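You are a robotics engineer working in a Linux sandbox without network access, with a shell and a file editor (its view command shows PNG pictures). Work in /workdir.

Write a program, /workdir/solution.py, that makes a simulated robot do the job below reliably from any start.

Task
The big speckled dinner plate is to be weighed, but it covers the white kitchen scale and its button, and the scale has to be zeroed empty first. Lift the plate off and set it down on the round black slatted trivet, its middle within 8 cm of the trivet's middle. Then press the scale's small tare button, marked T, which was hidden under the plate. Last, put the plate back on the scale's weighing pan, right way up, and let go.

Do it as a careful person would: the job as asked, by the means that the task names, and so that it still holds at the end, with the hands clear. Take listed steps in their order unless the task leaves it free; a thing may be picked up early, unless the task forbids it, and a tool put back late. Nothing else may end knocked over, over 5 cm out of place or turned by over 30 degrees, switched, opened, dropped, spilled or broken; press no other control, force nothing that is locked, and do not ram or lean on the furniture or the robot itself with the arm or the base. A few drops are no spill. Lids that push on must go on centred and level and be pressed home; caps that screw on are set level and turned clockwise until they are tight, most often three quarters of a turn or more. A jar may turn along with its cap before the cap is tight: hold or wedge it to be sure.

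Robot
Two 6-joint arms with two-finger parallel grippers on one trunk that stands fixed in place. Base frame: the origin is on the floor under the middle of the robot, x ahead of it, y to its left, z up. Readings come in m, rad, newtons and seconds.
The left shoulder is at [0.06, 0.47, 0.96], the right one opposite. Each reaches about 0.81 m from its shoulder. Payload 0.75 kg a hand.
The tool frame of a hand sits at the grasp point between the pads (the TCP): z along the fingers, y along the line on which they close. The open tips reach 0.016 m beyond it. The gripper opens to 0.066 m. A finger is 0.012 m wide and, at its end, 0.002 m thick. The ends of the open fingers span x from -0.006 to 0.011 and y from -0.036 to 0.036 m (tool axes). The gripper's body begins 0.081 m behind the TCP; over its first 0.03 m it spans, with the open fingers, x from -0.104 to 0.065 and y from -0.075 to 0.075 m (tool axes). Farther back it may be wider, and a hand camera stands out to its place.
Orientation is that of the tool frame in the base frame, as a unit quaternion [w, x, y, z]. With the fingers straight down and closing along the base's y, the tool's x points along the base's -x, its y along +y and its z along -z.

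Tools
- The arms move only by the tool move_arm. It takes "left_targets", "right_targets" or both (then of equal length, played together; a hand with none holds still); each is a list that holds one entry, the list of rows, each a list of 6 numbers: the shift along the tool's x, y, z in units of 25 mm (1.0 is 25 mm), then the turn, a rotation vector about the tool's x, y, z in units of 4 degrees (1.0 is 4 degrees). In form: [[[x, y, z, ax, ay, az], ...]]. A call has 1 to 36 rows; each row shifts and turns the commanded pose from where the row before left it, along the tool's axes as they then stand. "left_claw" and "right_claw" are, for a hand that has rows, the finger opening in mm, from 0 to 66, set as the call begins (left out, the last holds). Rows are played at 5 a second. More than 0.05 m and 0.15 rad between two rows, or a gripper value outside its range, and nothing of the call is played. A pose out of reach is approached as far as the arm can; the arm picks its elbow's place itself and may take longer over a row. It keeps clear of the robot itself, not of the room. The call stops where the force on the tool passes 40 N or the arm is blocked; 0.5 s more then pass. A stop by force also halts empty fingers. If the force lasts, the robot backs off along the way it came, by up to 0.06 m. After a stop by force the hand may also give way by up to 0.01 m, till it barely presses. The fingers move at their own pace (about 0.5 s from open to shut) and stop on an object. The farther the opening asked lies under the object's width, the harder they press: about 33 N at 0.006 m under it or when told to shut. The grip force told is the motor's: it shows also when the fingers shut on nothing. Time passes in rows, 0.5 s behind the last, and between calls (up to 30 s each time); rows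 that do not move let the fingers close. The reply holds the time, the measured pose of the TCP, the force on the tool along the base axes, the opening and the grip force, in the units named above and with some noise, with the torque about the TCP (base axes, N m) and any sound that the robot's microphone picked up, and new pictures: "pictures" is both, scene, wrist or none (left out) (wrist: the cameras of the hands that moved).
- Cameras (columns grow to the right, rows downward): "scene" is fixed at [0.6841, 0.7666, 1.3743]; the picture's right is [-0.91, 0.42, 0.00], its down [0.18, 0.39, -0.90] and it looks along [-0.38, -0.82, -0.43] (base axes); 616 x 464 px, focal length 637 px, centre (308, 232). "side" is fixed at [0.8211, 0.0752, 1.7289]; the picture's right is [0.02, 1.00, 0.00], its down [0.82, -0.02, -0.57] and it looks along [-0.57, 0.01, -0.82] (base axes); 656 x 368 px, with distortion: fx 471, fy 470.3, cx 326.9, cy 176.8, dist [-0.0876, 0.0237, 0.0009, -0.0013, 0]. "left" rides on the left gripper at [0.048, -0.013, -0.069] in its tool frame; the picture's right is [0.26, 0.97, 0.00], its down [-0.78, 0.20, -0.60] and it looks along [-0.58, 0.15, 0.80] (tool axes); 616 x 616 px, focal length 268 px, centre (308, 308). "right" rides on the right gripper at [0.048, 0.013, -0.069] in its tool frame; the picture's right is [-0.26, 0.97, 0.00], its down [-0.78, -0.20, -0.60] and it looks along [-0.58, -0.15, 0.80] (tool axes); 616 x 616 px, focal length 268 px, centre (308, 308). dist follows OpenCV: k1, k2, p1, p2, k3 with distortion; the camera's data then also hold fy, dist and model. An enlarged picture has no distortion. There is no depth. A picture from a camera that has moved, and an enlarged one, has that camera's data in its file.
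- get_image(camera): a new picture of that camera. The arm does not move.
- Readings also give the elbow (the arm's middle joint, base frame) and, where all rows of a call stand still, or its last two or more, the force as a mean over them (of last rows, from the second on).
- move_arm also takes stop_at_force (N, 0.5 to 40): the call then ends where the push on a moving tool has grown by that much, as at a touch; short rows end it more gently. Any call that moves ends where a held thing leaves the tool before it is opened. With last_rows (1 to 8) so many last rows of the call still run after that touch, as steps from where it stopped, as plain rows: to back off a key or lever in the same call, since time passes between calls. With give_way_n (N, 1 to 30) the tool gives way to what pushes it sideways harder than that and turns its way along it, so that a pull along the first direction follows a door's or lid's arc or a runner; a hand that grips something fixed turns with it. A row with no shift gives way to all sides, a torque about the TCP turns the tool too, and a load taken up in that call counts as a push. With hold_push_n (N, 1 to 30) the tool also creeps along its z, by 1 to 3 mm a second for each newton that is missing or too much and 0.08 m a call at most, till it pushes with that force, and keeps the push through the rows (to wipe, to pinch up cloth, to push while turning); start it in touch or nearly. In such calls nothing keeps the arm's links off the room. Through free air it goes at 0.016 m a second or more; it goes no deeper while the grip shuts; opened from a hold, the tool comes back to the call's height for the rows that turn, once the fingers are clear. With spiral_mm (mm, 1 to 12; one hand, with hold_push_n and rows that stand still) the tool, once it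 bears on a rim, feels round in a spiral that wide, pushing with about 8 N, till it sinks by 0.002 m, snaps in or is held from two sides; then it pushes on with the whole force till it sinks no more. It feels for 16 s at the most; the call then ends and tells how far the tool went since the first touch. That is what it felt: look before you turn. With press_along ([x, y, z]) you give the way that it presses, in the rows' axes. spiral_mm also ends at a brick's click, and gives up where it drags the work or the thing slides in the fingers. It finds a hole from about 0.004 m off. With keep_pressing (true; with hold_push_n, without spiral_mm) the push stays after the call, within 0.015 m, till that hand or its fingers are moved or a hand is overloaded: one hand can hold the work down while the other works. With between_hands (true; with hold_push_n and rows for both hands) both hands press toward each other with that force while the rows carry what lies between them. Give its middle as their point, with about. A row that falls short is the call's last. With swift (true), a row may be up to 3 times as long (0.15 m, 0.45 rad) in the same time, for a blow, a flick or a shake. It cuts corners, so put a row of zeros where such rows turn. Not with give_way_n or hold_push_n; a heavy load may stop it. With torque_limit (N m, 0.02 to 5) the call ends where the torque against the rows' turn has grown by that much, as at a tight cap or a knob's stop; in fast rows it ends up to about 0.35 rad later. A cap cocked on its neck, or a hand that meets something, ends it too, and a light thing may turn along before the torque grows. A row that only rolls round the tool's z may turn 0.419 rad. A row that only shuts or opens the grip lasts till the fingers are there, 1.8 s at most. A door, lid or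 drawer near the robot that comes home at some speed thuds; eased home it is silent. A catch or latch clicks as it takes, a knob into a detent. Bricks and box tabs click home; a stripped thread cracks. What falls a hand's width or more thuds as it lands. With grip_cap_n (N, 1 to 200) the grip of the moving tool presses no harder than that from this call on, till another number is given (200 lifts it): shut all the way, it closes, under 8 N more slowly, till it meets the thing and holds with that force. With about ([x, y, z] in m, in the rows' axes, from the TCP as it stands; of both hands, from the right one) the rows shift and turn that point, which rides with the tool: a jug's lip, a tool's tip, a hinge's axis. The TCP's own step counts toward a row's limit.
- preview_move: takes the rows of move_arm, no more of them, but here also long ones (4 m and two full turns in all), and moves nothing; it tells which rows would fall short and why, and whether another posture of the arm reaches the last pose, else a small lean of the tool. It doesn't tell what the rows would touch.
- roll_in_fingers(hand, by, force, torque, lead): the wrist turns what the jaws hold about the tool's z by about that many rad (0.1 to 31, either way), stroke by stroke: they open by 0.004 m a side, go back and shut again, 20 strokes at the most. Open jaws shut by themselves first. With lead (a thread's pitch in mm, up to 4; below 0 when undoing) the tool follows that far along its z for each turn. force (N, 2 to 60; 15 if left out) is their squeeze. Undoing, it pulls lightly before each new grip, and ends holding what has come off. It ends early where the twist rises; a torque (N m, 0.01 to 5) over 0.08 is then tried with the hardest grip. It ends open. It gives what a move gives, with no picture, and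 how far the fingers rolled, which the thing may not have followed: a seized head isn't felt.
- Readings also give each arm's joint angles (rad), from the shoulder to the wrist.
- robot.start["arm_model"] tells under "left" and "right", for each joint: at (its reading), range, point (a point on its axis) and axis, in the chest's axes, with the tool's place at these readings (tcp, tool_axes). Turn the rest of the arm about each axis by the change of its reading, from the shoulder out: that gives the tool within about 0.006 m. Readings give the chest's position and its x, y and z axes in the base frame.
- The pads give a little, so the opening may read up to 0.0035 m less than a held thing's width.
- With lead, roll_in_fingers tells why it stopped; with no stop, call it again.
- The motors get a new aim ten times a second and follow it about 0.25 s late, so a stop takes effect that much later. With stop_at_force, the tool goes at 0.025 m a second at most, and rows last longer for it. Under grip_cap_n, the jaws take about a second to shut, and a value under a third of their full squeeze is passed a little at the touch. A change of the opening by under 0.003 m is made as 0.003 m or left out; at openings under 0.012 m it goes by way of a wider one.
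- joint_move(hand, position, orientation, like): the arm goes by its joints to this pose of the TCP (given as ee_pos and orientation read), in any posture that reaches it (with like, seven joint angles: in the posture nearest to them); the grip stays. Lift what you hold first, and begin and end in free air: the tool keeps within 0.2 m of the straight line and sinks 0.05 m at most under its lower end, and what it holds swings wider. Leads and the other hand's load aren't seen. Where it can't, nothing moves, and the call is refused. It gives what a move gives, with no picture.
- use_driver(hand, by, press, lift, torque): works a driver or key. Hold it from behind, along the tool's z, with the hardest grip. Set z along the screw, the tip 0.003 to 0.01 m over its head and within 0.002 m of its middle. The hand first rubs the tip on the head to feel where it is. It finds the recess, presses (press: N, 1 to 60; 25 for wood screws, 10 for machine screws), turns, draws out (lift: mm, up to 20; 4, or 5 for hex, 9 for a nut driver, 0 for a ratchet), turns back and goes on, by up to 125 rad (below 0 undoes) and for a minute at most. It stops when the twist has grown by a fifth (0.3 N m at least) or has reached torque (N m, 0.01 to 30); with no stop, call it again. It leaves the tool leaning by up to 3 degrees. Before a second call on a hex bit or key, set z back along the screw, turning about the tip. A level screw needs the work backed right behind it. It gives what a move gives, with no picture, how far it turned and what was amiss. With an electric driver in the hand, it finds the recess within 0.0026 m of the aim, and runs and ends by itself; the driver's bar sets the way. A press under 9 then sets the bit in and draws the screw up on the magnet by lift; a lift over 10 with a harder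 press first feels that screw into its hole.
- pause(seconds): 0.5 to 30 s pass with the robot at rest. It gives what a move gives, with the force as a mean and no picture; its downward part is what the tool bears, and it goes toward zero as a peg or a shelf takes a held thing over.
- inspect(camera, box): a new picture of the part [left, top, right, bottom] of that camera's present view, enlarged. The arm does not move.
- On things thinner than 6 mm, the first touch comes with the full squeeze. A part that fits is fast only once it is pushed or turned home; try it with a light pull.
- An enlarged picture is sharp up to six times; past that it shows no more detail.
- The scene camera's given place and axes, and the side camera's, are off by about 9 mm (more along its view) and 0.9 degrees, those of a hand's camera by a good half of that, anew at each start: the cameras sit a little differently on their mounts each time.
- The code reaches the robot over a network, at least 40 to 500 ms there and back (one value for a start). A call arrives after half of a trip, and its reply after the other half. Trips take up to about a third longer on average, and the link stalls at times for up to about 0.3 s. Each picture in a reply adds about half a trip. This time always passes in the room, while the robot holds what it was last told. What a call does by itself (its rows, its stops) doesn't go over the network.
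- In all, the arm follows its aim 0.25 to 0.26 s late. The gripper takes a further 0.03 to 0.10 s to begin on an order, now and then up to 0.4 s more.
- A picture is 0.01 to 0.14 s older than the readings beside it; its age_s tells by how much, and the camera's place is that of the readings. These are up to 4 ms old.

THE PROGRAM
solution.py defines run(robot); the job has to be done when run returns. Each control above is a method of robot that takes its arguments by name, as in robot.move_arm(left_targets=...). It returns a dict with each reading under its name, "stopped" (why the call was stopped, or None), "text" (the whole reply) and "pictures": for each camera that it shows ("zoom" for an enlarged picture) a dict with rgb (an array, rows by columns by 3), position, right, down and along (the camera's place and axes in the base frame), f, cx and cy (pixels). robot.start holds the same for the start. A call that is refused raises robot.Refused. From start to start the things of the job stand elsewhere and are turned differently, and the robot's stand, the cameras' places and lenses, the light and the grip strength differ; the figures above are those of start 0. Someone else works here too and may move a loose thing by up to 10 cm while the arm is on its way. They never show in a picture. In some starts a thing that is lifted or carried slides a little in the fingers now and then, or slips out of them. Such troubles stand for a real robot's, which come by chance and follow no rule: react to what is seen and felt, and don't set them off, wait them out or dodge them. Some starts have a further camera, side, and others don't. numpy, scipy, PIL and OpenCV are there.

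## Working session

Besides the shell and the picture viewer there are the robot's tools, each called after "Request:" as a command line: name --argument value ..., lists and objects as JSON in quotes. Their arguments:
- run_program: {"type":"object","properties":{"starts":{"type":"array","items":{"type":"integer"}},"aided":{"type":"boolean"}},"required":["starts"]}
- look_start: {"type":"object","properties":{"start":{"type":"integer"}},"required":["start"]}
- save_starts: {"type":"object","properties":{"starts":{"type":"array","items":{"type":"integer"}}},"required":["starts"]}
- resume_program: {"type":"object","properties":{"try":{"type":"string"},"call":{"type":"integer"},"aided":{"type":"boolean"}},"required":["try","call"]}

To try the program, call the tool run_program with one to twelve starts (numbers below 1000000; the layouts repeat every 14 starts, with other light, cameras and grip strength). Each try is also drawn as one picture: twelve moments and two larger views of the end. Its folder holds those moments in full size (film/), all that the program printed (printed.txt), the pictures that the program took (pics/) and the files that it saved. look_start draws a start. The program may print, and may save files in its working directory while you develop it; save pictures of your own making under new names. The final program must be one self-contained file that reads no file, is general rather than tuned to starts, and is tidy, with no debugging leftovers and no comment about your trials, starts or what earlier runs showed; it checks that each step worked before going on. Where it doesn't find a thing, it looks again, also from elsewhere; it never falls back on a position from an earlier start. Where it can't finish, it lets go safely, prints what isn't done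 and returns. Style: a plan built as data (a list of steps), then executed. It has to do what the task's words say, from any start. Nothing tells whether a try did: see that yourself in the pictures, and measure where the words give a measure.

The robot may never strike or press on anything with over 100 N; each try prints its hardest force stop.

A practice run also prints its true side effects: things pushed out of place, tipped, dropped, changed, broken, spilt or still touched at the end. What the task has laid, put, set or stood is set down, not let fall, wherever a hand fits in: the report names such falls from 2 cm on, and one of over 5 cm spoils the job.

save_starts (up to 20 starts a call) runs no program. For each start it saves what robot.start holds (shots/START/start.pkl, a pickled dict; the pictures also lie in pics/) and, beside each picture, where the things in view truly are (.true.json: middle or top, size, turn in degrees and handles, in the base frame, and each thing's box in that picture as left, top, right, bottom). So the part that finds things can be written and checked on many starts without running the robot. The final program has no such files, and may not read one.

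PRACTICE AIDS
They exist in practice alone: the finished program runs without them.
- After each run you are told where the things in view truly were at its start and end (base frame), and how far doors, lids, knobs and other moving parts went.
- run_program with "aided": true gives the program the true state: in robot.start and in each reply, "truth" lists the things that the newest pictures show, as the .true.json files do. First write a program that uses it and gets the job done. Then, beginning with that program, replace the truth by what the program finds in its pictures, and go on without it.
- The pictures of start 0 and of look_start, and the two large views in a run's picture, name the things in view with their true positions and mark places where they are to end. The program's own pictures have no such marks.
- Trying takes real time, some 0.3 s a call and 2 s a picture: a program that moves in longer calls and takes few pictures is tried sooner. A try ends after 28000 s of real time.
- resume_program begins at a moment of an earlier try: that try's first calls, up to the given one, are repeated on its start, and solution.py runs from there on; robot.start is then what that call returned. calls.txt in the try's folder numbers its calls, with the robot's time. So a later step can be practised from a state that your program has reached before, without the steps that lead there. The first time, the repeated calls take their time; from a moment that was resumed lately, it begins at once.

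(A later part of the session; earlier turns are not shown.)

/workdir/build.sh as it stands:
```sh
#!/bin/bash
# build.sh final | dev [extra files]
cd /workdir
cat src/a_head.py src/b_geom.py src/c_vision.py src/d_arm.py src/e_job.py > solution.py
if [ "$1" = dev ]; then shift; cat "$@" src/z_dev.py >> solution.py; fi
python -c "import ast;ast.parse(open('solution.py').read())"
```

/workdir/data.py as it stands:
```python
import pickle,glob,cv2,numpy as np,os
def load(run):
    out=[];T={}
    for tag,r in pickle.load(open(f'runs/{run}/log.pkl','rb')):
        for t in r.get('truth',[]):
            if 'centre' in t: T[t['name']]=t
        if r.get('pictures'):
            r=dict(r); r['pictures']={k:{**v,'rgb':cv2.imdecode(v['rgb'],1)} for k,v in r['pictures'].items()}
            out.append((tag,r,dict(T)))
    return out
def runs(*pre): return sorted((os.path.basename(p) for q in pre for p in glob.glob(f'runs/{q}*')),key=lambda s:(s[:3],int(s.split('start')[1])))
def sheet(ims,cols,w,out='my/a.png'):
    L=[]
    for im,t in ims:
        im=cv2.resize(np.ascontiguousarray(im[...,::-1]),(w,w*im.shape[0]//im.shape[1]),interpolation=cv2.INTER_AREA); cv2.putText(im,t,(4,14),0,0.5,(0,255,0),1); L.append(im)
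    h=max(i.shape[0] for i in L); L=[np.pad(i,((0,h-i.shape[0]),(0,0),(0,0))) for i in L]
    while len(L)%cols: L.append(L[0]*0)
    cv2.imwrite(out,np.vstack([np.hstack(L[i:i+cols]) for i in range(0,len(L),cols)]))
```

Request:
run_program --starts '[6001,6002,6003,6004,6005,6006,6007,6008,6009,6010,6011,6012]' --aided true

```text
start 6001: the program ran to its end; ended at 162 s after 119 calls; force stops 0; side effects: none; picture: runs/033_start6001/film.png
truly, at the start (base frame, m): dinner plate middle [0.399, 0.205, 0.939], turned -90.0 degrees; trivet top [0.377, -0.042, 0.928], turned 127.0 degrees; kitchen scale pan top [0.439, 0.205, 0.928], turned -90.0 degrees; trivet middle [0.377, -0.042, 0.919], turned 127.0 degrees; kitchen scale middle [0.421, 0.205, 0.919], turned -90.0 degrees; serving plate middle [0.63, 0.275, 0.92], turned -90.0 degrees; sauce bowl middle [0.615, 0.035, 0.944], turned -90.0 degrees; teaspoon middle [0.64, 0.445, 0.917], turned -10.0 degrees; tablespoon middle [0.575, -0.335, 0.919], turned 82.0 degrees
truly, at the end (base frame, m): dinner plate middle [0.433, 0.201, 0.939], turned -89.0 degrees; trivet top [0.377, -0.042, 0.928], turned 127.0 degrees; kitchen scale tare button middle [0.335, 0.15, 0.929], slid to -0.0 (shut 0.0, open 0.002); kitchen scale pan top [0.439, 0.205, 0.928], turned -90.0 degrees; kitchen scale middle [0.421, 0.205, 0.919], turned -90.0 degrees; trivet middle [0.377, -0.042, 0.919], turned 127.0 degrees; serving plate middle [0.63, 0.275, 0.92], turned -90.0 degrees; tablespoon middle [0.575, -0.335, 0.919], turned 82.0 degrees; sauce bowl middle [0.615, 0.035, 0.944], turned -90.0 degrees
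truly, parts that move: kitchen scale tare button slides from 0 (shut) to 2 (open) mm: -0 at the start, -0 to 2 on the way, -0 at the end; right pan cupboard door turns from 0 (shut) to 108 (open) degrees: 0 at the start, 0 to 0 on the way, 0 at the end; top drawer unit drawer slides from 0 (shut) to 475 (open) mm: 0 at the start, 0 to 0 on the way, 0 at the end
Done: the plate is back on the zeroed scale.

start 6002: the program ran to its end; ended at 122 s after 115 calls; force stops 0; side effects: none; picture: runs/033_start6002/film.png
truly, at the start (base frame, m): dinner plate middle [0.399, 0.205, 0.939], turned -90.0 degrees; trivet top [0.343, -0.052, 0.928], turned -93.0 degrees; kitchen scale tare button middle [0.335, 0.15, 0.929], slid to -0.0 (shut 0.0, open 0.002); kitchen scale pan top [0.439, 0.205, 0.928], turned -90.0 degrees; kitchen scale middle [0.421, 0.205, 0.919], turned -90.0 degrees; chilli seed bowl middle [0.59, -0.5, 0.929], turned -90.0 degrees; tablespoon middle [0.575, -0.335, 0.919], turned 82.0 degrees; serving plate middle [0.63, 0.275, 0.92], turned -90.0 degrees; trivet middle [0.343, -0.052, 0.919], turned -93.0 degrees; steel skimmer middle [0.558, -0.815, 1.103], turned -142.0 degrees; steel kadai middle [0.622, -0.76, 1.076], turned -89.0 degrees
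truly, at the end (base frame, m): dinner plate middle [0.434, 0.205, 0.939], turned -83.0 degrees; trivet top [0.343, -0.052, 0.928], turned -94.0 degrees; kitchen scale tare button middle [0.335, 0.15, 0.929], slid to -0.0 (shut 0.0, open 0.002); kitchen scale pan top [0.439, 0.205, 0.928], turned -90.0 degrees; kitchen scale middle [0.421, 0.205, 0.919], turned -90.0 degrees; trivet middle [0.343, -0.052, 0.919], turned -94.0 degrees; serving plate middle [0.63, 0.275, 0.92], turned -90.0 degrees; tablespoon middle [0.575, -0.335, 0.919], turned 82.0 degrees; sauce bowl middle [0.615, 0.035, 0.944], turned -90.0 degrees
truly, parts that move: kitchen scale tare button slides from 0 (shut) to 2 (open) mm: -0 at the start, -0 to 2 on the way, -0 at the end; right pan cupboard door turns from 0 (shut) to 108 (open) degrees: 0 at the start, 0 to 0 on the way, 0 at the end; top drawer unit drawer slides from 0 (shut) to 475 (open) mm: 0 at the start, 0 to 0 on the way, 0 at the end
Done: the plate is back on the zeroed scale.

start 6003: the program ran to its end; ended at 134 s after 115 calls; force stops 0; side effects: none; picture: runs/033_start6003/film.png
truly, at the start (base frame, m): dinner plate middle [0.449, 0.205, 0.939], turned -90.0 degrees; trivet top [0.424, -0.015, 0.928], turned 93.0 degrees; kitchen scale pan top [0.489, 0.205, 0.928], turned -90.0 degrees; trivet middle [0.424, -0.015, 0.919], turned 93.0 degrees; kitchen scale middle [0.471, 0.205, 0.919], turned -90.0 degrees; sauce bowl middle [0.665, 0.035, 0.944], turned -90.0 degrees
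truly, at the end (base frame, m): dinner plate middle [0.483, 0.205, 0.939], turned -90.0 degrees; trivet top [0.424, -0.015, 0.928], turned 93.0 degrees; kitchen scale tare button middle [0.385, 0.15, 0.929], slid to -0.0 (shut 0.0, open 0.002); kitchen scale pan top [0.489, 0.205, 0.928], turned -90.0 degrees; kitchen scale middle [0.471, 0.205, 0.919], turned -90.0 degrees; trivet middle [0.424, -0.015, 0.919], turned 93.0 degrees; serving plate middle [0.68, 0.275, 0.92], turned -90.0 degrees; sauce bowl middle [0.665, 0.035, 0.944], turned -90.0 degrees; tablespoon middle [0.625, -0.335, 0.919], turned 82.0 degrees
truly, parts that move: kitchen scale tare button slides from 0 (shut) to 2 (open) mm: -0 at the start, -0 to 2 on the way, -0 at the end; right pan cupboard door turns from 0 (shut) to 108 (open) degrees: 0 at the start, 0 to 0 on the way, 0 at the end; top drawer unit drawer slides from 0 (shut) to 475 (open) mm: 0 at the start, 0 to 0 on the way, 0 at the end
Done: the plate is back on the zeroed scale.

start 6004: the program ran to its end; ended at 125 s after 128 calls; force stops 0; side effects: none; picture: runs/033_start6004/film.png
truly, at the start (base frame, m): dinner plate middle [0.499, 0.205, 0.939], turned -90.0 degrees; trivet top [0.48, -0.214, 0.928], turned -70.0 degrees; kitchen scale pan top [0.539, 0.205, 0.928], turned -90.0 degrees; trivet middle [0.48, -0.214, 0.919], turned -70.0 degrees; kitchen scale middle [0.521, 0.205, 0.919], turned -90.0 degrees
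truly, at the end (base frame, m): dinner plate middle [0.535, 0.202, 0.939], turned -88.0 degrees; trivet top [0.48, -0.214, 0.928], turned -70.0 degrees; kitchen scale tare button middle [0.435, 0.15, 0.929], slid to -0.0 (shut 0.0, open 0.002); kitchen scale pan top [0.539, 0.205, 0.928], turned -90.0 degrees; kitchen scale middle [0.521, 0.205, 0.919], turned -90.0 degrees; trivet middle [0.48, -0.214, 0.919], turned -70.0 degrees; serving plate middle [0.73, 0.275, 0.92], turned -90.0 degrees; sauce bowl middle [0.715, 0.035, 0.944], turned -90.0 degrees
truly, parts that move: kitchen scale tare button slides from 0 (shut) to 2 (open) mm: -0 at the start, -0 to 2 on the way, -0 at the end; right pan cupboard door turns from 0 (shut) to 108 (open) degrees: 0 at the start, 0 to 0 on the way, 0 at the end; top drawer unit drawer slides from 0 (shut) to 475 (open) mm: 0 at the start, 0 to 0 on the way, 0 at the end; second drawer unit drawer slides from 0 (shut) to 475 (open) mm: 0 at the start, 0 to 0 on the way, 0 at the end
Done: the plate is back on the zeroed scale.

start 6005: the program ran to its end; ended at 160 s after 121 calls; force stops 0; side effects: none; picture: runs/033_start6005/film.png
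truly, at the start (base frame, m): dinner plate middle [0.449, 0.205, 0.939], turned -90.0 degrees; trivet top [0.429, -0.111, 0.928], turned -174.0 degrees; kitchen scale pan top [0.489, 0.205, 0.928], turned -90.0 degrees; kitchen scale middle [0.471, 0.205, 0.919], turned -90.0 degrees; chilli seed bowl middle [0.64, -0.5, 0.929], turned -90.0 degrees; serving plate middle [0.68, 0.275, 0.92], turned -90.0 degrees; front left burner knob middle [0.522, -0.772, 0.954], turned to 0.0 degrees (shut 0.0, open 170.0); tablespoon middle [0.625, -0.335, 0.919], turned 82.0 degrees; trivet middle [0.429, -0.111, 0.919], turned -174.0 degrees
truly, at the end (base frame, m): dinner plate middle [0.487, 0.201, 0.939], turned -78.0 degrees; trivet top [0.429, -0.111, 0.928], turned -174.0 degrees; kitchen scale tare button middle [0.388, 0.149, 0.929], slid to -0.0 (shut 0.0, open 0.002); kitchen scale pan top [0.492, 0.204, 0.928], turned -90.0 degrees; kitchen scale middle [0.474, 0.204, 0.919], turned -90.0 degrees; trivet middle [0.429, -0.111, 0.919], turned -174.0 degrees; serving plate middle [0.68, 0.275, 0.92], turned -90.0 degrees; sauce bowl middle [0.665, 0.035, 0.944], turned -90.0 degrees; tablespoon middle [0.625, -0.335, 0.919], turned 82.0 degrees
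truly, parts that move: front left burner knob turns from 0 (shut) to 170 (open) degrees: 0 at the start, 0 to 0 on the way, 0 at the end; kitchen scale tare button slides from 0 (shut) to 2 (open) mm: -0 at the start, -0 to 2 on the way, -0 at the end; right pan cupboard door turns from 0 (shut) to 108 (open) degrees: 0 at the start, 0 to 0 on the way, 0 at the end; top drawer unit drawer slides from 0 (shut) to 475 (open) mm: 0 at the start, 0 to 0 on the way, 0 at the end; second drawer unit drawer slides from 0 (shut) to 475 (open) mm: 0 at the start, 0 to 0 on the way, 0 at the end
Done: the plate is back on the zeroed scale.

start 6006: the program ran to its end; ended at 140 s after 124 calls; force stops 0; side effects: none; picture: runs/033_start6006/film.png
truly, at the start (base frame, m): dinner plate middle [0.449, 0.255, 0.939], turned -90.0 degrees; trivet top [0.446, -0.076, 0.928], turned -36.0 degrees; kitchen scale tare button middle [0.385, 0.2, 0.929], slid to -0.0 (shut 0.0, open 0.002); kitchen scale pan top [0.489, 0.255, 0.928], turned -90.0 degrees; kitchen scale middle [0.471, 0.255, 0.919], turned -90.0 degrees; igniter button middle [0.54, -0.657, 0.951], slid to -0.0 (shut 0.0, open 0.006); front left burner knob middle [0.522, -0.722, 0.954], turned to 0.0 degrees (shut 0.0, open 170.0); chilli seed bowl middle [0.64, -0.45, 0.929], turned -90.0 degrees; trivet middle [0.446, -0.076, 0.919], turned -36.0 degrees; serving plate middle [0.68, 0.325, 0.92], turned -90.0 degrees; steel skimmer middle [0.608, -0.765, 1.103], turned -142.0 degrees; sauce bowl middle [0.665, 0.085, 0.944], turned -90.0 degrees
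truly, at the end (base frame, m): dinner plate middle [0.485, 0.257, 0.939], turned -84.0 degrees; trivet top [0.446, -0.076, 0.928], turned -36.0 degrees; kitchen scale tare button middle [0.385, 0.2, 0.929], slid to -0.0 (shut 0.0, open 0.002); kitchen scale pan top [0.489, 0.255, 0.928], turned -90.0 degrees; kitchen scale middle [0.471, 0.255, 0.919], turned -90.0 degrees; trivet middle [0.446, -0.076, 0.919], turned -36.0 degrees; serving plate middle [0.68, 0.325, 0.92], turned -90.0 degrees; sauce bowl middle [0.665, 0.085, 0.944], turned -90.0 degrees; tablespoon middle [0.625, -0.285, 0.919], turned 82.0 degrees
truly, parts that move: kitchen scale tare button slides from 0 (shut) to 2 (open) mm: -0 at the start, -0 to 2 on the way, -0 at the end; igniter button slides from 0 (shut) to 6 (open) mm: -0 at the start, -0 to -0 on the way, -0 at the end; front left burner knob turns from 0 (shut) to 170 (open) degrees: 0 at the start, 0 to 0 on the way, 0 at the end; right pan cupboard door turns from 0 (shut) to 108 (open) degrees: 0 at the start, 0 to 0 on the way, 0 at the end; top drawer unit drawer slides from 0 (shut) to 475 (open) mm: 0 at the start, 0 to 0 on the way, 0 at the end; second drawer unit drawer slides from 0 (shut) to 475 (open) mm: 0 at the start, 0 to 0 on the way, 0 at the end
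Done: the plate is back on the zeroed scale.

start 6007: the program ran to its end; ended at 133 s after 116 calls; force stops 0; side effects: none; picture: runs/033_start6007/film.png
truly, at the start (base frame, m): dinner plate middle [0.449, 0.205, 0.939], turned -90.0 degrees; trivet top [0.394, -0.056, 0.928], turned 11.0 degrees; kitchen scale pan top [0.489, 0.205, 0.928], turned -90.0 degrees; trivet middle [0.394, -0.056, 0.919], turned 11.0 degrees; kitchen scale middle [0.471, 0.205, 0.919], turned -90.0 degrees; serving plate middle [0.68, 0.275, 0.92], turned -90.0 degrees; sauce bowl middle [0.665, 0.035, 0.944], turned -90.0 degrees
truly, at the end (base frame, m): dinner plate middle [0.485, 0.203, 0.939], turned -86.0 degrees; trivet top [0.394, -0.056, 0.928], turned 11.0 degrees; kitchen scale tare button middle [0.385, 0.15, 0.929], slid to -0.0 (shut 0.0, open 0.002); kitchen scale pan top [0.489, 0.205, 0.928], turned -90.0 degrees; kitchen scale middle [0.471, 0.205, 0.919], turned -90.0 degrees; trivet middle [0.394, -0.056, 0.919], turned 11.0 degrees; serving plate middle [0.68, 0.275, 0.92], turned -90.0 degrees; sauce bowl middle [0.665, 0.035, 0.944], turned -90.0 degrees; tablespoon middle [0.625, -0.335, 0.919], turned 82.0 degrees
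truly, parts that move: kitchen scale tare button slides from 0 (shut) to 2 (open) mm: -0 at the start, -0 to 2 on the way, -0 at the end; right pan cupboard door turns from 0 (shut) to 108 (open) degrees: 0 at the start, 0 to 0 on the way, 0 at the end; top drawer unit drawer slides from 0 (shut) to 475 (open) mm: 0 at the start, 0 to 0 on the way, 0 at the end
Done: the plate is back on the zeroed scale.

start 6008: the program ran to its end; ended at 130 s after 115 calls; force stops 0; side effects: none; picture: runs/033_start6008/film.png
truly, at the start (base frame, m): dinner plate middle [0.449, 0.255, 0.939], turned -90.0 degrees; trivet top [0.409, -0.025, 0.928], turned -114.0 degrees; kitchen scale tare button middle [0.385, 0.2, 0.929], slid to -0.0 (shut 0.0, open 0.002); kitchen scale pan top [0.489, 0.255, 0.928], turned -90.0 degrees; kitchen scale middle [0.471, 0.255, 0.919], turned -90.0 degrees; igniter button middle [0.54, -0.657, 0.951], slid to -0.0 (shut 0.0, open 0.006); front left burner knob middle [0.522, -0.722, 0.954], turned to 0.0 degrees (shut 0.0, open 170.0); chilli seed bowl middle [0.64, -0.45, 0.929], turned -90.0 degrees; steel skimmer middle [0.608, -0.765, 1.103], turned -142.0 degrees; serving plate middle [0.68, 0.325, 0.92], turned -90.0 degrees
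truly, at the end (base frame, m): dinner plate middle [0.485, 0.249, 0.939], turned -88.0 degrees; trivet top [0.41, -0.025, 0.928], turned -114.0 degrees; kitchen scale tare button middle [0.385, 0.2, 0.929], slid to -0.0 (shut 0.0, open 0.002); kitchen scale pan top [0.489, 0.255, 0.928], turned -90.0 degrees; kitchen scale middle [0.471, 0.255, 0.919], turned -90.0 degrees; trivet middle [0.41, -0.025, 0.919], turned -114.0 degrees; serving plate middle [0.68, 0.325, 0.92], turned -90.0 degrees; sauce bowl middle [0.665, 0.085, 0.944], turned -90.0 degrees; tablespoon middle [0.625, -0.285, 0.919], turned 82.0 degrees
truly, parts that move: kitchen scale tare button slides from 0 (shut) to 2 (open) mm: -0 at the start, -0 to 2 on the way, -0 at the end; igniter button slides from 0 (shut) to 6 (open) mm: -0 at the start, -0 to -0 on the way, -0 at the end; front left burner knob turns from 0 (shut) to 170 (open) degrees: 0 at the start, 0 to 0 on the way, 0 at the end; right pan cupboard door turns from 0 (shut) to 108 (open) degrees: 0 at the start, 0 to 0 on the way, 0 at the end; top drawer unit drawer slides from 0 (shut) to 475 (open) mm: 0 at the start, 0 to 0 on the way, 0 at the end
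Done: the plate is back on the zeroed scale.

start 6009: the program ran to its end; ended at 138 s after 116 calls; force stops 0; side effects: none; picture: runs/033_start6009/film.png
truly, at the start (base frame, m): dinner plate middle [0.499, 0.155, 0.939], turned -90.0 degrees; trivet top [0.481, -0.085, 0.928], turned -122.0 degrees; kitchen scale pan top [0.539, 0.155, 0.928], turned -90.0 degrees; trivet middle [0.481, -0.085, 0.919], turned -122.0 degrees; kitchen scale middle [0.521, 0.155, 0.919], turned -90.0 degrees
truly, at the end (base frame, m): dinner plate middle [0.531, 0.151, 0.939], turned -86.0 degrees; trivet top [0.481, -0.085, 0.928], turned -122.0 degrees; kitchen scale tare button middle [0.435, 0.1, 0.929], slid to -0.0 (shut 0.0, open 0.002); kitchen scale pan top [0.539, 0.155, 0.928], turned -90.0 degrees; kitchen scale middle [0.521, 0.155, 0.919], turned -90.0 degrees; trivet middle [0.481, -0.085, 0.919], turned -122.0 degrees; serving plate middle [0.73, 0.225, 0.92], turned -90.0 degrees; sauce bowl middle [0.715, -0.015, 0.944], turned -90.0 degrees
truly, parts that move: kitchen scale tare button slides from 0 (shut) to 2 (open) mm: -0 at the start, -0 to 2 on the way, -0 at the end; right pan cupboard door turns from 0 (shut) to 108 (open) degrees: 0 at the start, 0 to 0 on the way, 0 at the end; top drawer unit drawer slides from 0 (shut) to 475 (open) mm: 0 at the start, 0 to 0 on the way, 0 at the end
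Done: the plate is back on the zeroed scale.

start 6010: the program ran to its end; ended at 114 s after 115 calls; force stops 0; side effects: none; picture: runs/033_start6010/film.png
truly, at the start (base frame, m): dinner plate middle [0.399, 0.255, 0.939], turned -90.0 degrees; trivet top [0.356, 0.033, 0.928], turned 63.0 degrees; kitchen scale pan top [0.439, 0.255, 0.928], turned -90.0 degrees; kitchen scale middle [0.421, 0.255, 0.919], turned -90.0 degrees; front left burner knob middle [0.472, -0.722, 0.954], turned to 0.0 degrees (shut 0.0, open 170.0); garlic bulb middle [0.6, 0.635, 0.947], turned -70.0 degrees; chilli seed bowl middle [0.59, -0.45, 0.929], turned -90.0 degrees; teaspoon middle [0.64, 0.495, 0.917], turned -10.0 degrees; serving plate middle [0.63, 0.325, 0.92], turned -90.0 degrees; steel skimmer middle [0.558, -0.765, 1.103], turned -142.0 degrees; steel kadai middle [0.622, -0.71, 1.076], turned -89.0 degrees; tablespoon middle [0.575, -0.285, 0.919], turned 82.0 degrees; large burner head middle [0.622, -0.71, 1.008], turned -15.0 degrees; pan support middle [0.622, -0.71, 1.012], turned -43.0 degrees; ginger root middle [0.69, 0.645, 0.932], turned -80.0 degrees; plastic board middle [0.645, 0.71, 0.915], turned -88.0 degrees
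truly, at the end (base frame, m): dinner plate middle [0.432, 0.258, 0.939], turned -88.0 degrees; trivet top [0.356, 0.033, 0.928], turned 63.0 degrees; kitchen scale tare button middle [0.335, 0.2, 0.929], slid to -0.0 (shut 0.0, open 0.002); kitchen scale pan top [0.439, 0.255, 0.928], turned -90.0 degrees; kitchen scale middle [0.421, 0.255, 0.919], turned -90.0 degrees; trivet middle [0.356, 0.033, 0.919], turned 63.0 degrees; serving plate middle [0.63, 0.325, 0.92], turned -90.0 degrees; tablespoon middle [0.575, -0.285, 0.919], turned 82.0 degrees; sauce bowl middle [0.615, 0.085, 0.944], turned -90.0 degrees
truly, parts that move: front left burner knob turns from 0 (shut) to 170 (open) degrees: 0 at the start, 0 to 0 on the way, 0 at the end; kitchen scale tare button slides from 0 (shut) to 2 (open) mm: -0 at the start, -0 to 2 on the way, -0 at the end; right pan cupboard door turns from 0 (shut) to 108 (open) degrees: 0 at the start, 0 to 0 on the way, 0 at the end; top drawer unit drawer slides from 0 (shut) to 475 (open) mm: 0 at the start, 0 to 0 on the way, 0 at the end
Done: the plate is back on the zeroed scale.

start 6011: the program ran to its end; ended at 164 s after 115 calls; force stops 0; side effects: none; picture: runs/033_start6011/film.png
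truly, at the start (base frame, m): dinner plate middle [0.399, 0.205, 0.939], turned -90.0 degrees; trivet top [0.39, 0.004, 0.928], turned -87.0 degrees; kitchen scale pan top [0.439, 0.205, 0.928], turned -90.0 degrees; trivet middle [0.39, 0.004, 0.919], turned -87.0 degrees; kitchen scale middle [0.421, 0.205, 0.919], turned -90.0 degrees; serving plate middle [0.63, 0.275, 0.92], turned -90.0 degrees; sauce bowl middle [0.615, 0.035, 0.944], turned -90.0 degrees; teaspoon middle [0.64, 0.445, 0.917], turned -10.0 degrees; tablespoon middle [0.575, -0.335, 0.919], turned 82.0 degrees
truly, at the end (base frame, m): dinner plate middle [0.441, 0.206, 0.939], turned -79.0 degrees; trivet top [0.39, 0.004, 0.928], turned -87.0 degrees; kitchen scale tare button middle [0.335, 0.15, 0.929], slid to -0.0 (shut 0.0, open 0.002); kitchen scale pan top [0.439, 0.205, 0.928], turned -90.0 degrees; kitchen scale middle [0.421, 0.205, 0.919], turned -90.0 degrees; trivet middle [0.39, 0.004, 0.919], turned -87.0 degrees; serving plate middle [0.63, 0.275, 0.92], turned -90.0 degrees; sauce bowl middle [0.615, 0.035, 0.944], turned -90.0 degrees; tablespoon middle [0.575, -0.335, 0.919], turned 82.0 degrees
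truly, parts that move: kitchen scale tare button slides from 0 (shut) to 2 (open) mm: -0 at the start, -0 to 2 on the way, -0 at the end; right pan cupboard door turns from 0 (shut) to 108 (open) degrees: 0 at the start, 0 to 0 on the way, 0 at the end; top drawer unit drawer slides from 0 (shut) to 475 (open) mm: 0 at the start, 0 to 0 on the way, 0 at the end
Done: the plate is back on the zeroed scale.

start 6012: the program ran to its end; ended at 129 s after 118 calls; force stops 0; side effects: none; picture: runs/033_start6012/film.png
truly, at the start (base frame, m): dinner plate middle [0.399, 0.055, 0.939], turned -90.0 degrees; trivet top [0.395, -0.168, 0.928], turned 14.0 degrees; kitchen scale pan top [0.439, 0.055, 0.928], turned -90.0 degrees; kitchen scale middle [0.421, 0.055, 0.919], turned -90.0 degrees; trivet middle [0.395, -0.168, 0.919], turned 14.0 degrees; sauce bowl middle [0.615, -0.115, 0.944], turned -90.0 degrees; serving plate middle [0.63, 0.125, 0.92], turned -90.0 degrees
truly, at the end (base frame, m): dinner plate middle [0.434, 0.056, 0.939], turned -88.0 degrees; trivet top [0.395, -0.168, 0.928], turned 14.0 degrees; kitchen scale tare button middle [0.335, 0.0, 0.929], slid to -0.0 (shut 0.0, open 0.002); kitchen scale pan top [0.439, 0.055, 0.928], turned -90.0 degrees; kitchen scale middle [0.421, 0.055, 0.919], turned -90.0 degrees; trivet middle [0.395, -0.168, 0.919], turned 14.0 degrees; sauce bowl middle [0.615, -0.115, 0.944], turned -90.0 degrees; serving plate middle [0.63, 0.125, 0.92], turned -90.0 degrees
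truly, parts that move: right pan cupboard door turns from 0 (shut) to 108 (open) degrees: 0 at the start, 0 to 0 on the way, 0 at the end; kitchen scale tare button slides from 0 (shut) to 2 (open) mm: -0 at the start, -0 to 2 on the way, -0 at the end; top drawer unit drawer slides from 0 (shut) to 475 (open) mm: 0 at the start, 0 to 0 on the way, 0 at the end
Done: the plate is back on the zeroed scale.
```

```bash
cd /workdir && python rep.py 033
```

```text
033_start6001 n=119 gf=30 tilt=14 z=0.972 
033_start6002 n=115 gf=34 tilt=7 z=0.979 37:slid+5
033_start6003 n=115 gf=25 tilt=13 z=0.97 92:slid+7
033_start6004 n=128 gf=33 tilt=9 z=0.982 
033_start6005 n=121 gf=34 tilt=10 z=0.974 25:reach_rim:scale[3, -1, 0]+0 92:slid+7
033_start6006 n=124 gf=26 tilt=13 z=0.971 
033_start6007 n=116 gf=34 tilt=7 z=0.975 
033_start6008 n=115 gf=34 tilt=8 z=0.974 
033_start6009 n=116 gf=31 tilt=14 z=0.98 
033_start6010 n=115 gf=34 tilt=8 z=0.977 
033_start6011 n=115 gf=32 tilt=11 z=0.975 95:slid+5
033_start6012 n=118 gf=34 tilt=8 z=0.974 92:slid+5
```

```bash
cd /workdir && ls runs | sed 's/_start.*//' | sort | uniq -c | tr '\n' ' '; for r in 015 016 017 018 019 020 021 022 023 024 025; do python rep.py $r 2>/dev/null | grep -E '(trivet|scale|plate)\[' | cut -c1-220; done | head -60
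```

```text
      1 002       1 003       1 004       1 005       6 006      12 007       1 008       1 009       1 010       1 011      12 012      12 013      12 014       1 015      12 016       8 017       6 018      12 019       4 020      12 021       6 022      12 023      12 024      12 025       2 026       4 027       6 028       4 029       3 030       3 031       4 032      12 033 017_start26 n=153 gf=26 tilt=14 z=0.972 !DROP at steer 2 !While trying to set the plate down on the trivet: the left arm stopped: the thing lef 51:reach_rim:plate[34, -28, -1] 52:reach_rim:plate[11, -9, 0] !While trying 
017_start27 n=136 gf=34 tilt=8 z=0.977 45:leave_rim:plate[-4, 2, 0] 84:slid+7 !DROP at steer 6 !While trying to put the plate back on the pan: the left arm stopped: the thing left t
017_start28 n=88 gf=32 tilt=53 z=0.976 !DROP at steer 3 !While trying to set the plate down on the trivet: the left arm stopped: the thing lef 42:let_go>clear:plate[-8, 3, -1] 43:let_go>clear:plate[-9, 3, 2] 44:let_go>cl
017_start32 n=172 gf=33 tilt=11 z=0.987 !DROP at steer 3 !While trying to set the plate down on the trivet: the left arm stopped: the thing lef !After trying to set the plate down on the trivet: the plate is not in the f
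017_start1014 n=90 gf=33 tilt=132 z=0.977 !DROP at steer 3 !While trying to set the plate down on the trivet: the left arm stopped: the thing lef 41:let_go>clear:plate[-6, 6, 0] 42:let_go>clear:plate[-8, 5, 2] 43:let_go>
018_start1014 n=154 gf=33 tilt=10 z=0.978 !DROP at steer 3 !While trying to set the plate down on the trivet: the left arm stopped: the thing lef 41:let_go>bears:plate[-1, 0, 5] !While trying to set the plate down on the
019_start2001 n=117 gf=33 tilt=8 z=0.975 48:leave_rim:plate[-4, 1, 0] 50:leave_rim:plate[-7, 4, 1]
023_start3012 n=117 gf=32 tilt=10 z=0.976 26:lift_plate:scale[3, 0, 0]+0
```

```bash
cd /workdir && cat src/x_drop.py && ./build.sh dev src/x_drop.py
```

```text
_steer = Job.steer
_count = [0]
def _dropping(self, centre, yaw):
    _steer(self, centre, yaw)
    _count[0] += 1
    when = 1 + int(abs(self.hand.robot.start["left_ft_force"][0] * 10 + self.hand.robot.start["left_ee_pos"][0] * 1e4)) % 6
    if _count[0] == when:
        print("DROP at steer", when)
        h = self.hand; keep = h.lags[True].copy()
        h.play(h.rows_to(h.command[0] - 0.05 * h.command[1][:, 2], h.command[1]) + STILL * 2, 0.03)
        h.play(STILL * 3, 0.0)
        h.rest()
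        raise Trouble("the left arm stopped: the thing left the fingers")
Job.steer = _dropping
```

Request:
run_program --starts '[6013,6014,6015,6016,6017,6018,6019,6020]' --aided true

```text
start 6013: the program ran to its end; ended at 182 s after 154 calls; force stops 0; side effects: none; picture: runs/034_start6013/film.png
truly, at the start (base frame, m): dinner plate middle [0.449, 0.205, 0.939], turned -90.0 degrees; trivet top [0.438, -0.067, 0.928], turned 25.0 degrees; kitchen scale pan top [0.489, 0.205, 0.928], turned -90.0 degrees; kitchen scale middle [0.471, 0.205, 0.919], turned -90.0 degrees; trivet middle [0.438, -0.067, 0.919], turned 25.0 degrees; serving plate middle [0.68, 0.275, 0.92], turned -90.0 degrees; chilli seed bowl middle [0.64, -0.5, 0.929], turned -90.0 degrees; sauce bowl middle [0.665, 0.035, 0.944], turned -90.0 degrees; front left burner knob middle [0.522, -0.772, 0.954], turned to 0.0 degrees (shut 0.0, open 170.0); tablespoon middle [0.625, -0.335, 0.919], turned 82.0 degrees
truly, at the end (base frame, m): dinner plate middle [0.482, 0.202, 0.939], turned -87.0 degrees; trivet top [0.438, -0.067, 0.928], turned 25.0 degrees; kitchen scale tare button middle [0.385, 0.15, 0.929], slid to -0.0 (shut 0.0, open 0.002); kitchen scale pan top [0.489, 0.205, 0.928], turned -90.0 degrees; kitchen scale middle [0.471, 0.205, 0.919], turned -90.0 degrees; trivet middle [0.438, -0.067, 0.919], turned 25.0 degrees; serving plate middle [0.68, 0.275, 0.92], turned -90.0 degrees; sauce bowl middle [0.665, 0.035, 0.944], turned -90.0 degrees; tablespoon middle [0.625, -0.335, 0.919], turned 82.0 degrees
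truly, parts that move: front left burner knob turns from 0 (shut) to 170 (open) degrees: 0 at the start, 0 to 0 on the way, 0 at the end; kitchen scale tare button slides from 0 (shut) to 2 (open) mm: -0 at the start, -0 to 2 on the way, -0 at the end; right pan cupboard door turns from 0 (shut) to 108 (open) degrees: 0 at the start, 0 to 0 on the way, 0 at the end; top drawer unit drawer slides from 0 (shut) to 475 (open) mm: 0 at the start, 0 to 0 on the way, 0 at the end
DROP at steer 2
While trying to set the plate down on the trivet: the left arm stopped: the thing left the fingers
While trying to set the plate down on the trivet: the plate is not at its place
Done: the plate is back on the zeroed scale.

start 6014: the program ran to its end; ended at 120 s after 121 calls; force stops 0; side effects: none; picture: runs/034_start6014/film.png
truly, at the start (base frame, m): dinner plate middle [0.449, 0.205, 0.939], turned -90.0 degrees; trivet top [0.456, -0.066, 0.928], turned -100.0 degrees; kitchen scale tare button middle [0.385, 0.15, 0.929], slid to -0.0 (shut 0.0, open 0.002); kitchen scale pan top [0.489, 0.205, 0.928], turned -90.0 degrees; kitchen scale middle [0.471, 0.205, 0.919], turned -90.0 degrees; trivet middle [0.456, -0.066, 0.919], turned -100.0 degrees; serving plate middle [0.68, 0.275, 0.92], turned -90.0 degrees; sauce bowl middle [0.665, 0.035, 0.944], turned -90.0 degrees
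truly, at the end (base frame, m): dinner plate middle [0.486, 0.203, 0.939], turned -79.0 degrees; trivet top [0.456, -0.066, 0.928], turned -100.0 degrees; kitchen scale tare button middle [0.385, 0.15, 0.929], slid to -0.0 (shut 0.0, open 0.002); kitchen scale pan top [0.489, 0.205, 0.928], turned -90.0 degrees; kitchen scale middle [0.471, 0.205, 0.919], turned -90.0 degrees; trivet middle [0.456, -0.066, 0.919], turned -100.0 degrees; serving plate middle [0.68, 0.275, 0.92], turned -90.0 degrees; sauce bowl middle [0.665, 0.035, 0.944], turned -90.0 degrees; tablespoon middle [0.625, -0.335, 0.919], turned 82.0 degrees
truly, parts that move: kitchen scale tare button slides from 0 (shut) to 2 (open) mm: -0 at the start, -0 to 2 on the way, -0 at the end; right pan cupboard door turns from 0 (shut) to 108 (open) degrees: 0 at the start, 0 to 0 on the way, 0 at the end; top drawer unit drawer slides from 0 (shut) to 475 (open) mm: 0 at the start, 0 to 0 on the way, 0 at the end
DROP at steer 4
While trying to set the plate down on the trivet: the left arm stopped: the thing left the fingers
Done: the plate is back on the zeroed scale.

start 6015: the program ran to its end; ended at 205 s after 163 calls; force stops 0; side effects: none; picture: runs/034_start6015/film.png
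truly, at the start (base frame, m): dinner plate middle [0.399, 0.205, 0.939], turned -90.0 degrees; trivet top [0.377, -0.042, 0.928], turned 127.0 degrees; kitchen scale pan top [0.439, 0.205, 0.928], turned -90.0 degrees; trivet middle [0.377, -0.042, 0.919], turned 127.0 degrees; kitchen scale middle [0.421, 0.205, 0.919], turned -90.0 degrees; sauce bowl middle [0.615, 0.035, 0.944], turned -90.0 degrees; serving plate middle [0.63, 0.275, 0.92], turned -90.0 degrees; tablespoon middle [0.575, -0.335, 0.919], turned 82.0 degrees; teaspoon middle [0.64, 0.445, 0.917], turned -10.0 degrees; top drawer unit drawer middle [0.512, -0.265, 0.779], slid to 0.0 (shut 0.0, open 0.475)
truly, at the end (base frame, m): dinner plate middle [0.434, 0.204, 0.939], turned -105.0 degrees; trivet top [0.377, -0.042, 0.928], turned 127.0 degrees; kitchen scale tare button middle [0.335, 0.15, 0.929], slid to -0.0 (shut 0.0, open 0.002); kitchen scale pan top [0.439, 0.205, 0.928], turned -90.0 degrees; kitchen scale middle [0.421, 0.205, 0.919], turned -90.0 degrees; trivet middle [0.377, -0.042, 0.919], turned 127.0 degrees; serving plate middle [0.63, 0.275, 0.92], turned -90.0 degrees; tablespoon middle [0.575, -0.335, 0.919], turned 82.0 degrees; sauce bowl middle [0.615, 0.035, 0.944], turned -90.0 degrees
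truly, parts that move: top drawer unit drawer slides from 0 (shut) to 475 (open) mm: 0 at the start, 0 to 0 on the way, 0 at the end; kitchen scale tare button slides from 0 (shut) to 2 (open) mm: -0 at the start, -0 to 2 on the way, -0 at the end; right pan cupboard door turns from 0 (shut) to 108 (open) degrees: 0 at the start, 0 to 0 on the way, 0 at the end
DROP at steer 1
While trying to set the plate down on the trivet: the left arm stopped: the thing left the fingers
While trying to let go: the left arm stopped: the pose is out of reach
While trying to set the plate down on the trivet: the plate is not at its place
Done: the plate is back on the zeroed scale.

start 6016: the program ran to its end; ended at 193 s after 153 calls; force stops 0; side effects: none; picture: runs/034_start6016/film.png
truly, at the start (base frame, m): dinner plate middle [0.399, 0.205, 0.939], turned -90.0 degrees; trivet top [0.343, -0.052, 0.928], turned -93.0 degrees; kitchen scale pan top [0.439, 0.205, 0.928], turned -90.0 degrees; kitchen scale middle [0.421, 0.205, 0.919], turned -90.0 degrees; serving plate middle [0.63, 0.275, 0.92], turned -90.0 degrees; chilli seed bowl middle [0.59, -0.5, 0.929], turned -90.0 degrees; trivet middle [0.343, -0.052, 0.919], turned -93.0 degrees; front left burner knob middle [0.472, -0.772, 0.954], turned to 0.0 degrees (shut 0.0, open 170.0); tablespoon middle [0.575, -0.335, 0.919], turned 82.0 degrees; sauce bowl middle [0.615, 0.035, 0.944], turned -90.0 degrees; teaspoon middle [0.64, 0.445, 0.917], turned -10.0 degrees; steel skimmer middle [0.558, -0.815, 1.103], turned -142.0 degrees; steel kadai middle [0.622, -0.76, 1.076], turned -89.0 degrees
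truly, at the end (base frame, m): dinner plate middle [0.431, 0.206, 0.939], turned -83.0 degrees; trivet top [0.343, -0.052, 0.928], turned -94.0 degrees; kitchen scale tare button middle [0.335, 0.15, 0.929], slid to -0.0 (shut 0.0, open 0.002); kitchen scale pan top [0.439, 0.205, 0.928], turned -90.0 degrees; kitchen scale middle [0.421, 0.205, 0.919], turned -90.0 degrees; trivet middle [0.343, -0.052, 0.919], turned -94.0 degrees; serving plate middle [0.63, 0.275, 0.92], turned -90.0 degrees; tablespoon middle [0.575, -0.335, 0.919], turned 82.0 degrees; sauce bowl middle [0.615, 0.035, 0.944], turned -90.0 degrees
truly, parts that move: front left burner knob turns from 0 (shut) to 170 (open) degrees: 0 at the start, 0 to 0 on the way, 0 at the end; kitchen scale tare button slides from 0 (shut) to 2 (open) mm: -0 at the start, -0 to 2 on the way, -0 at the end; right pan cupboard door turns from 0 (shut) to 108 (open) degrees: 0 at the start, 0 to 0 on the way, 0 at the end; top drawer unit drawer slides from 0 (shut) to 475 (open) mm: 0 at the start, 0 to 0 on the way, 0 at the end
DROP at steer 1
While trying to set the plate down on the trivet: the left arm stopped: the thing left the fingers
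While trying to let go: the left arm stopped: the pose is out of reach
While trying to let go: the left arm stopped: the pose is out of reach
While trying to let go: the left arm stopped: the pose is out of reach
While trying to set the plate down on the trivet: the hand is still at the plate
Done: the plate is back on the zeroed scale.

start 6017: the program ran to its end; ended at 146 s after 150 calls; force stops 0; side effects: none; picture: runs/034_start6017/film.png
truly, at the start (base frame, m): dinner plate middle [0.449, 0.205, 0.939], turned -90.0 degrees; trivet top [0.424, -0.015, 0.928], turned 93.0 degrees; kitchen scale pan top [0.489, 0.205, 0.928], turned -90.0 degrees; trivet middle [0.424, -0.015, 0.919], turned 93.0 degrees; kitchen scale middle [0.471, 0.205, 0.919], turned -90.0 degrees; serving plate middle [0.68, 0.275, 0.92], turned -90.0 degrees; sauce bowl middle [0.665, 0.035, 0.944], turned -90.0 degrees
truly, at the end (base frame, m): dinner plate middle [0.484, 0.206, 0.939], turned -72.0 degrees; trivet top [0.424, -0.015, 0.928], turned 93.0 degrees; kitchen scale tare button middle [0.385, 0.15, 0.929], slid to -0.0 (shut 0.0, open 0.002); kitchen scale pan top [0.489, 0.205, 0.928], turned -90.0 degrees; kitchen scale middle [0.471, 0.205, 0.919], turned -90.0 degrees; trivet middle [0.424, -0.015, 0.919], turned 93.0 degrees; serving plate middle [0.68, 0.275, 0.92], turned -90.0 degrees; sauce bowl middle [0.665, 0.035, 0.944], turned -90.0 degrees; tablespoon middle [0.625, -0.335, 0.919], turned 82.0 degrees
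truly, parts that move: kitchen scale tare button slides from 0 (shut) to 2 (open) mm: -0 at the start, -0 to 2 on the way, -0 at the end; right pan cupboard door turns from 0 (shut) to 108 (open) degrees: 0 at the start, 0 to 0 on the way, 0 at the end; top drawer unit drawer slides from 0 (shut) to 475 (open) mm: 0 at the start, 0 to 0 on the way, 0 at the end
DROP at steer 5
While trying to put the plate back on the pan: the left arm stopped: the thing left the fingers
While trying to put the plate back on the pan: the plate is not at its place
Done: the plate is back on the zeroed scale.

start 6018: the program ran to its end; ended at 187 s after 167 calls; force stops 0; side effects: none; picture: runs/034_start6018/film.png
truly, at the start (base frame, m): dinner plate middle [0.499, 0.205, 0.939], turned -90.0 degrees; trivet top [0.48, -0.214, 0.928], turned -70.0 degrees; kitchen scale pan top [0.539, 0.205, 0.928], turned -90.0 degrees; trivet middle [0.48, -0.214, 0.919], turned -70.0 degrees; kitchen scale middle [0.521, 0.205, 0.919], turned -90.0 degrees; chilli middle [0.695, 0.72, 0.931], turned -95.0 degrees
truly, at the end (base frame, m): dinner plate middle [0.533, 0.201, 0.939], turned -90.0 degrees; trivet top [0.48, -0.214, 0.928], turned -70.0 degrees; kitchen scale tare button middle [0.435, 0.15, 0.929], slid to -0.0 (shut 0.0, open 0.002); kitchen scale pan top [0.539, 0.205, 0.928], turned -90.0 degrees; kitchen scale middle [0.521, 0.205, 0.919], turned -90.0 degrees; trivet middle [0.48, -0.214, 0.919], turned -70.0 degrees; serving plate middle [0.73, 0.275, 0.92], turned -90.0 degrees; sauce bowl middle [0.715, 0.035, 0.944], turned -90.0 degrees
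truly, parts that move: kitchen scale tare button slides from 0 (shut) to 2 (open) mm: -0 at the start, -0 to 2 on the way, -0 at the end; right pan cupboard door turns from 0 (shut) to 108 (open) degrees: 0 at the start, 0 to 0 on the way, 0 at the end; top drawer unit drawer slides from 0 (shut) to 475 (open) mm: 0 at the start, 0 to 0 on the way, 0 at the end; second drawer unit drawer slides from 0 (shut) to 475 (open) mm: 0 at the start, 0 to 0 on the way, 0 at the end
DROP at steer 5
While trying to set the plate down on the trivet: the left arm stopped: the thing left the fingers
While trying to set the plate down on the trivet: the plate is not at its place
Done: the plate is back on the zeroed scale.

start 6019: the program ran to its end; ended at 204 s after 157 calls; force stops 0; side effects: none; picture: runs/034_start6019/film.png
truly, at the start (base frame, m): dinner plate middle [0.449, 0.205, 0.939], turned -90.0 degrees; trivet top [0.429, -0.111, 0.928], turned -174.0 degrees; kitchen scale pan top [0.489, 0.205, 0.928], turned -90.0 degrees; trivet middle [0.429, -0.111, 0.919], turned -174.0 degrees; kitchen scale middle [0.471, 0.205, 0.919], turned -90.0 degrees; sauce bowl middle [0.665, 0.035, 0.944], turned -90.0 degrees; serving plate middle [0.68, 0.275, 0.92], turned -90.0 degrees
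truly, at the end (base frame, m): dinner plate middle [0.483, 0.198, 0.939], turned -80.0 degrees; trivet top [0.429, -0.111, 0.928], turned -173.0 degrees; kitchen scale tare button middle [0.385, 0.15, 0.929], slid to -0.0 (shut 0.0, open 0.002); kitchen scale pan top [0.489, 0.205, 0.928], turned -90.0 degrees; kitchen scale middle [0.471, 0.205, 0.919], turned -90.0 degrees; trivet middle [0.429, -0.111, 0.919], turned -173.0 degrees; serving plate middle [0.68, 0.275, 0.92], turned -90.0 degrees; sauce bowl middle [0.665, 0.035, 0.944], turned -90.0 degrees; tablespoon middle [0.625, -0.335, 0.919], turned 82.0 degrees
truly, parts that move: kitchen scale tare button slides from 0 (shut) to 2 (open) mm: -0 at the start, -0 to 2 on the way, -0 at the end; right pan cupboard door turns from 0 (shut) to 108 (open) degrees: 0 at the start, 0 to 0 on the way, 0 at the end; top drawer unit drawer slides from 0 (shut) to 475 (open) mm: 0 at the start, 0 to 0 on the way, 0 at the end; second drawer unit drawer slides from 0 (shut) to 475 (open) mm: 0 at the start, 0 to 0 on the way, 0 at the end
DROP at steer 5
While trying to put the plate back on the pan: the left arm stopped: the thing left the fingers
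While trying to put the plate back on the pan: the plate is not at its place
Done: the plate is back on the zeroed scale.

start 6020: the program ran to its end; ended at 217 s after 165 calls; force stops 0; side effects: none; picture: runs/034_start6020/film.png
truly, at the start (base frame, m): dinner plate middle [0.449, 0.255, 0.939], turned -90.0 degrees; trivet top [0.446, -0.076, 0.928], turned -36.0 degrees; kitchen scale tare button middle [0.385, 0.2, 0.929], slid to -0.0 (shut 0.0, open 0.002); kitchen scale pan top [0.489, 0.255, 0.928], turned -90.0 degrees; kitchen scale middle [0.471, 0.255, 0.919], turned -90.0 degrees; igniter button middle [0.54, -0.657, 0.951], slid to -0.0 (shut 0.0, open 0.006); front left burner knob middle [0.522, -0.722, 0.954], turned to 0.0 degrees (shut 0.0, open 170.0); trivet middle [0.446, -0.076, 0.919], turned -36.0 degrees; serving plate middle [0.68, 0.325, 0.92], turned -90.0 degrees; chilli seed bowl middle [0.64, -0.45, 0.929], turned -90.0 degrees; sauce bowl middle [0.665, 0.085, 0.944], turned -90.0 degrees; steel skimmer middle [0.608, -0.765, 1.103], turned -142.0 degrees
truly, at the end (base frame, m): dinner plate middle [0.489, 0.256, 0.939], turned -80.0 degrees; trivet top [0.446, -0.076, 0.928], turned -36.0 degrees; kitchen scale tare button middle [0.385, 0.2, 0.929], slid to -0.0 (shut 0.0, open 0.002); kitchen scale pan top [0.489, 0.255, 0.928], turned -90.0 degrees; kitchen scale middle [0.471, 0.255, 0.919], turned -90.0 degrees; trivet middle [0.446, -0.076, 0.919], turned -36.0 degrees; sauce bowl middle [0.665, 0.085, 0.944], turned -90.0 degrees; serving plate middle [0.68, 0.325, 0.92], turned -90.0 degrees; tablespoon middle [0.625, -0.285, 0.919], turned 82.0 degrees
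truly, parts that move: kitchen scale tare button slides from 0 (shut) to 2 (open) mm: -0 at the start, -0 to 2 on the way, -0 at the end; igniter button slides from 0 (shut) to 6 (open) mm: -0 at the start, -0 to -0 on the way, -0 at the end; front left burner knob turns from 0 (shut) to 170 (open) degrees: 0 at the start, 0 to 0 on the way, 0 at the end; right pan cupboard door turns from 0 (shut) to 108 (open) degrees: 0 at the start, 0 to 0 on the way, 0 at the end; top drawer unit drawer slides from 0 (shut) to 475 (open) mm: 0 at the start, 0 to 0 on the way, 0 at the end; second drawer unit drawer slides from 0 (shut) to 475 (open) mm: 0 at the start, 0 to 0 on the way, 0 at the end
DROP at steer 4
While trying to set the plate down on the trivet: the left arm stopped: the thing left the fingers
While trying to set the plate down on the trivet: the plate is not at its place
Done: the plate is back on the zeroed scale.
```

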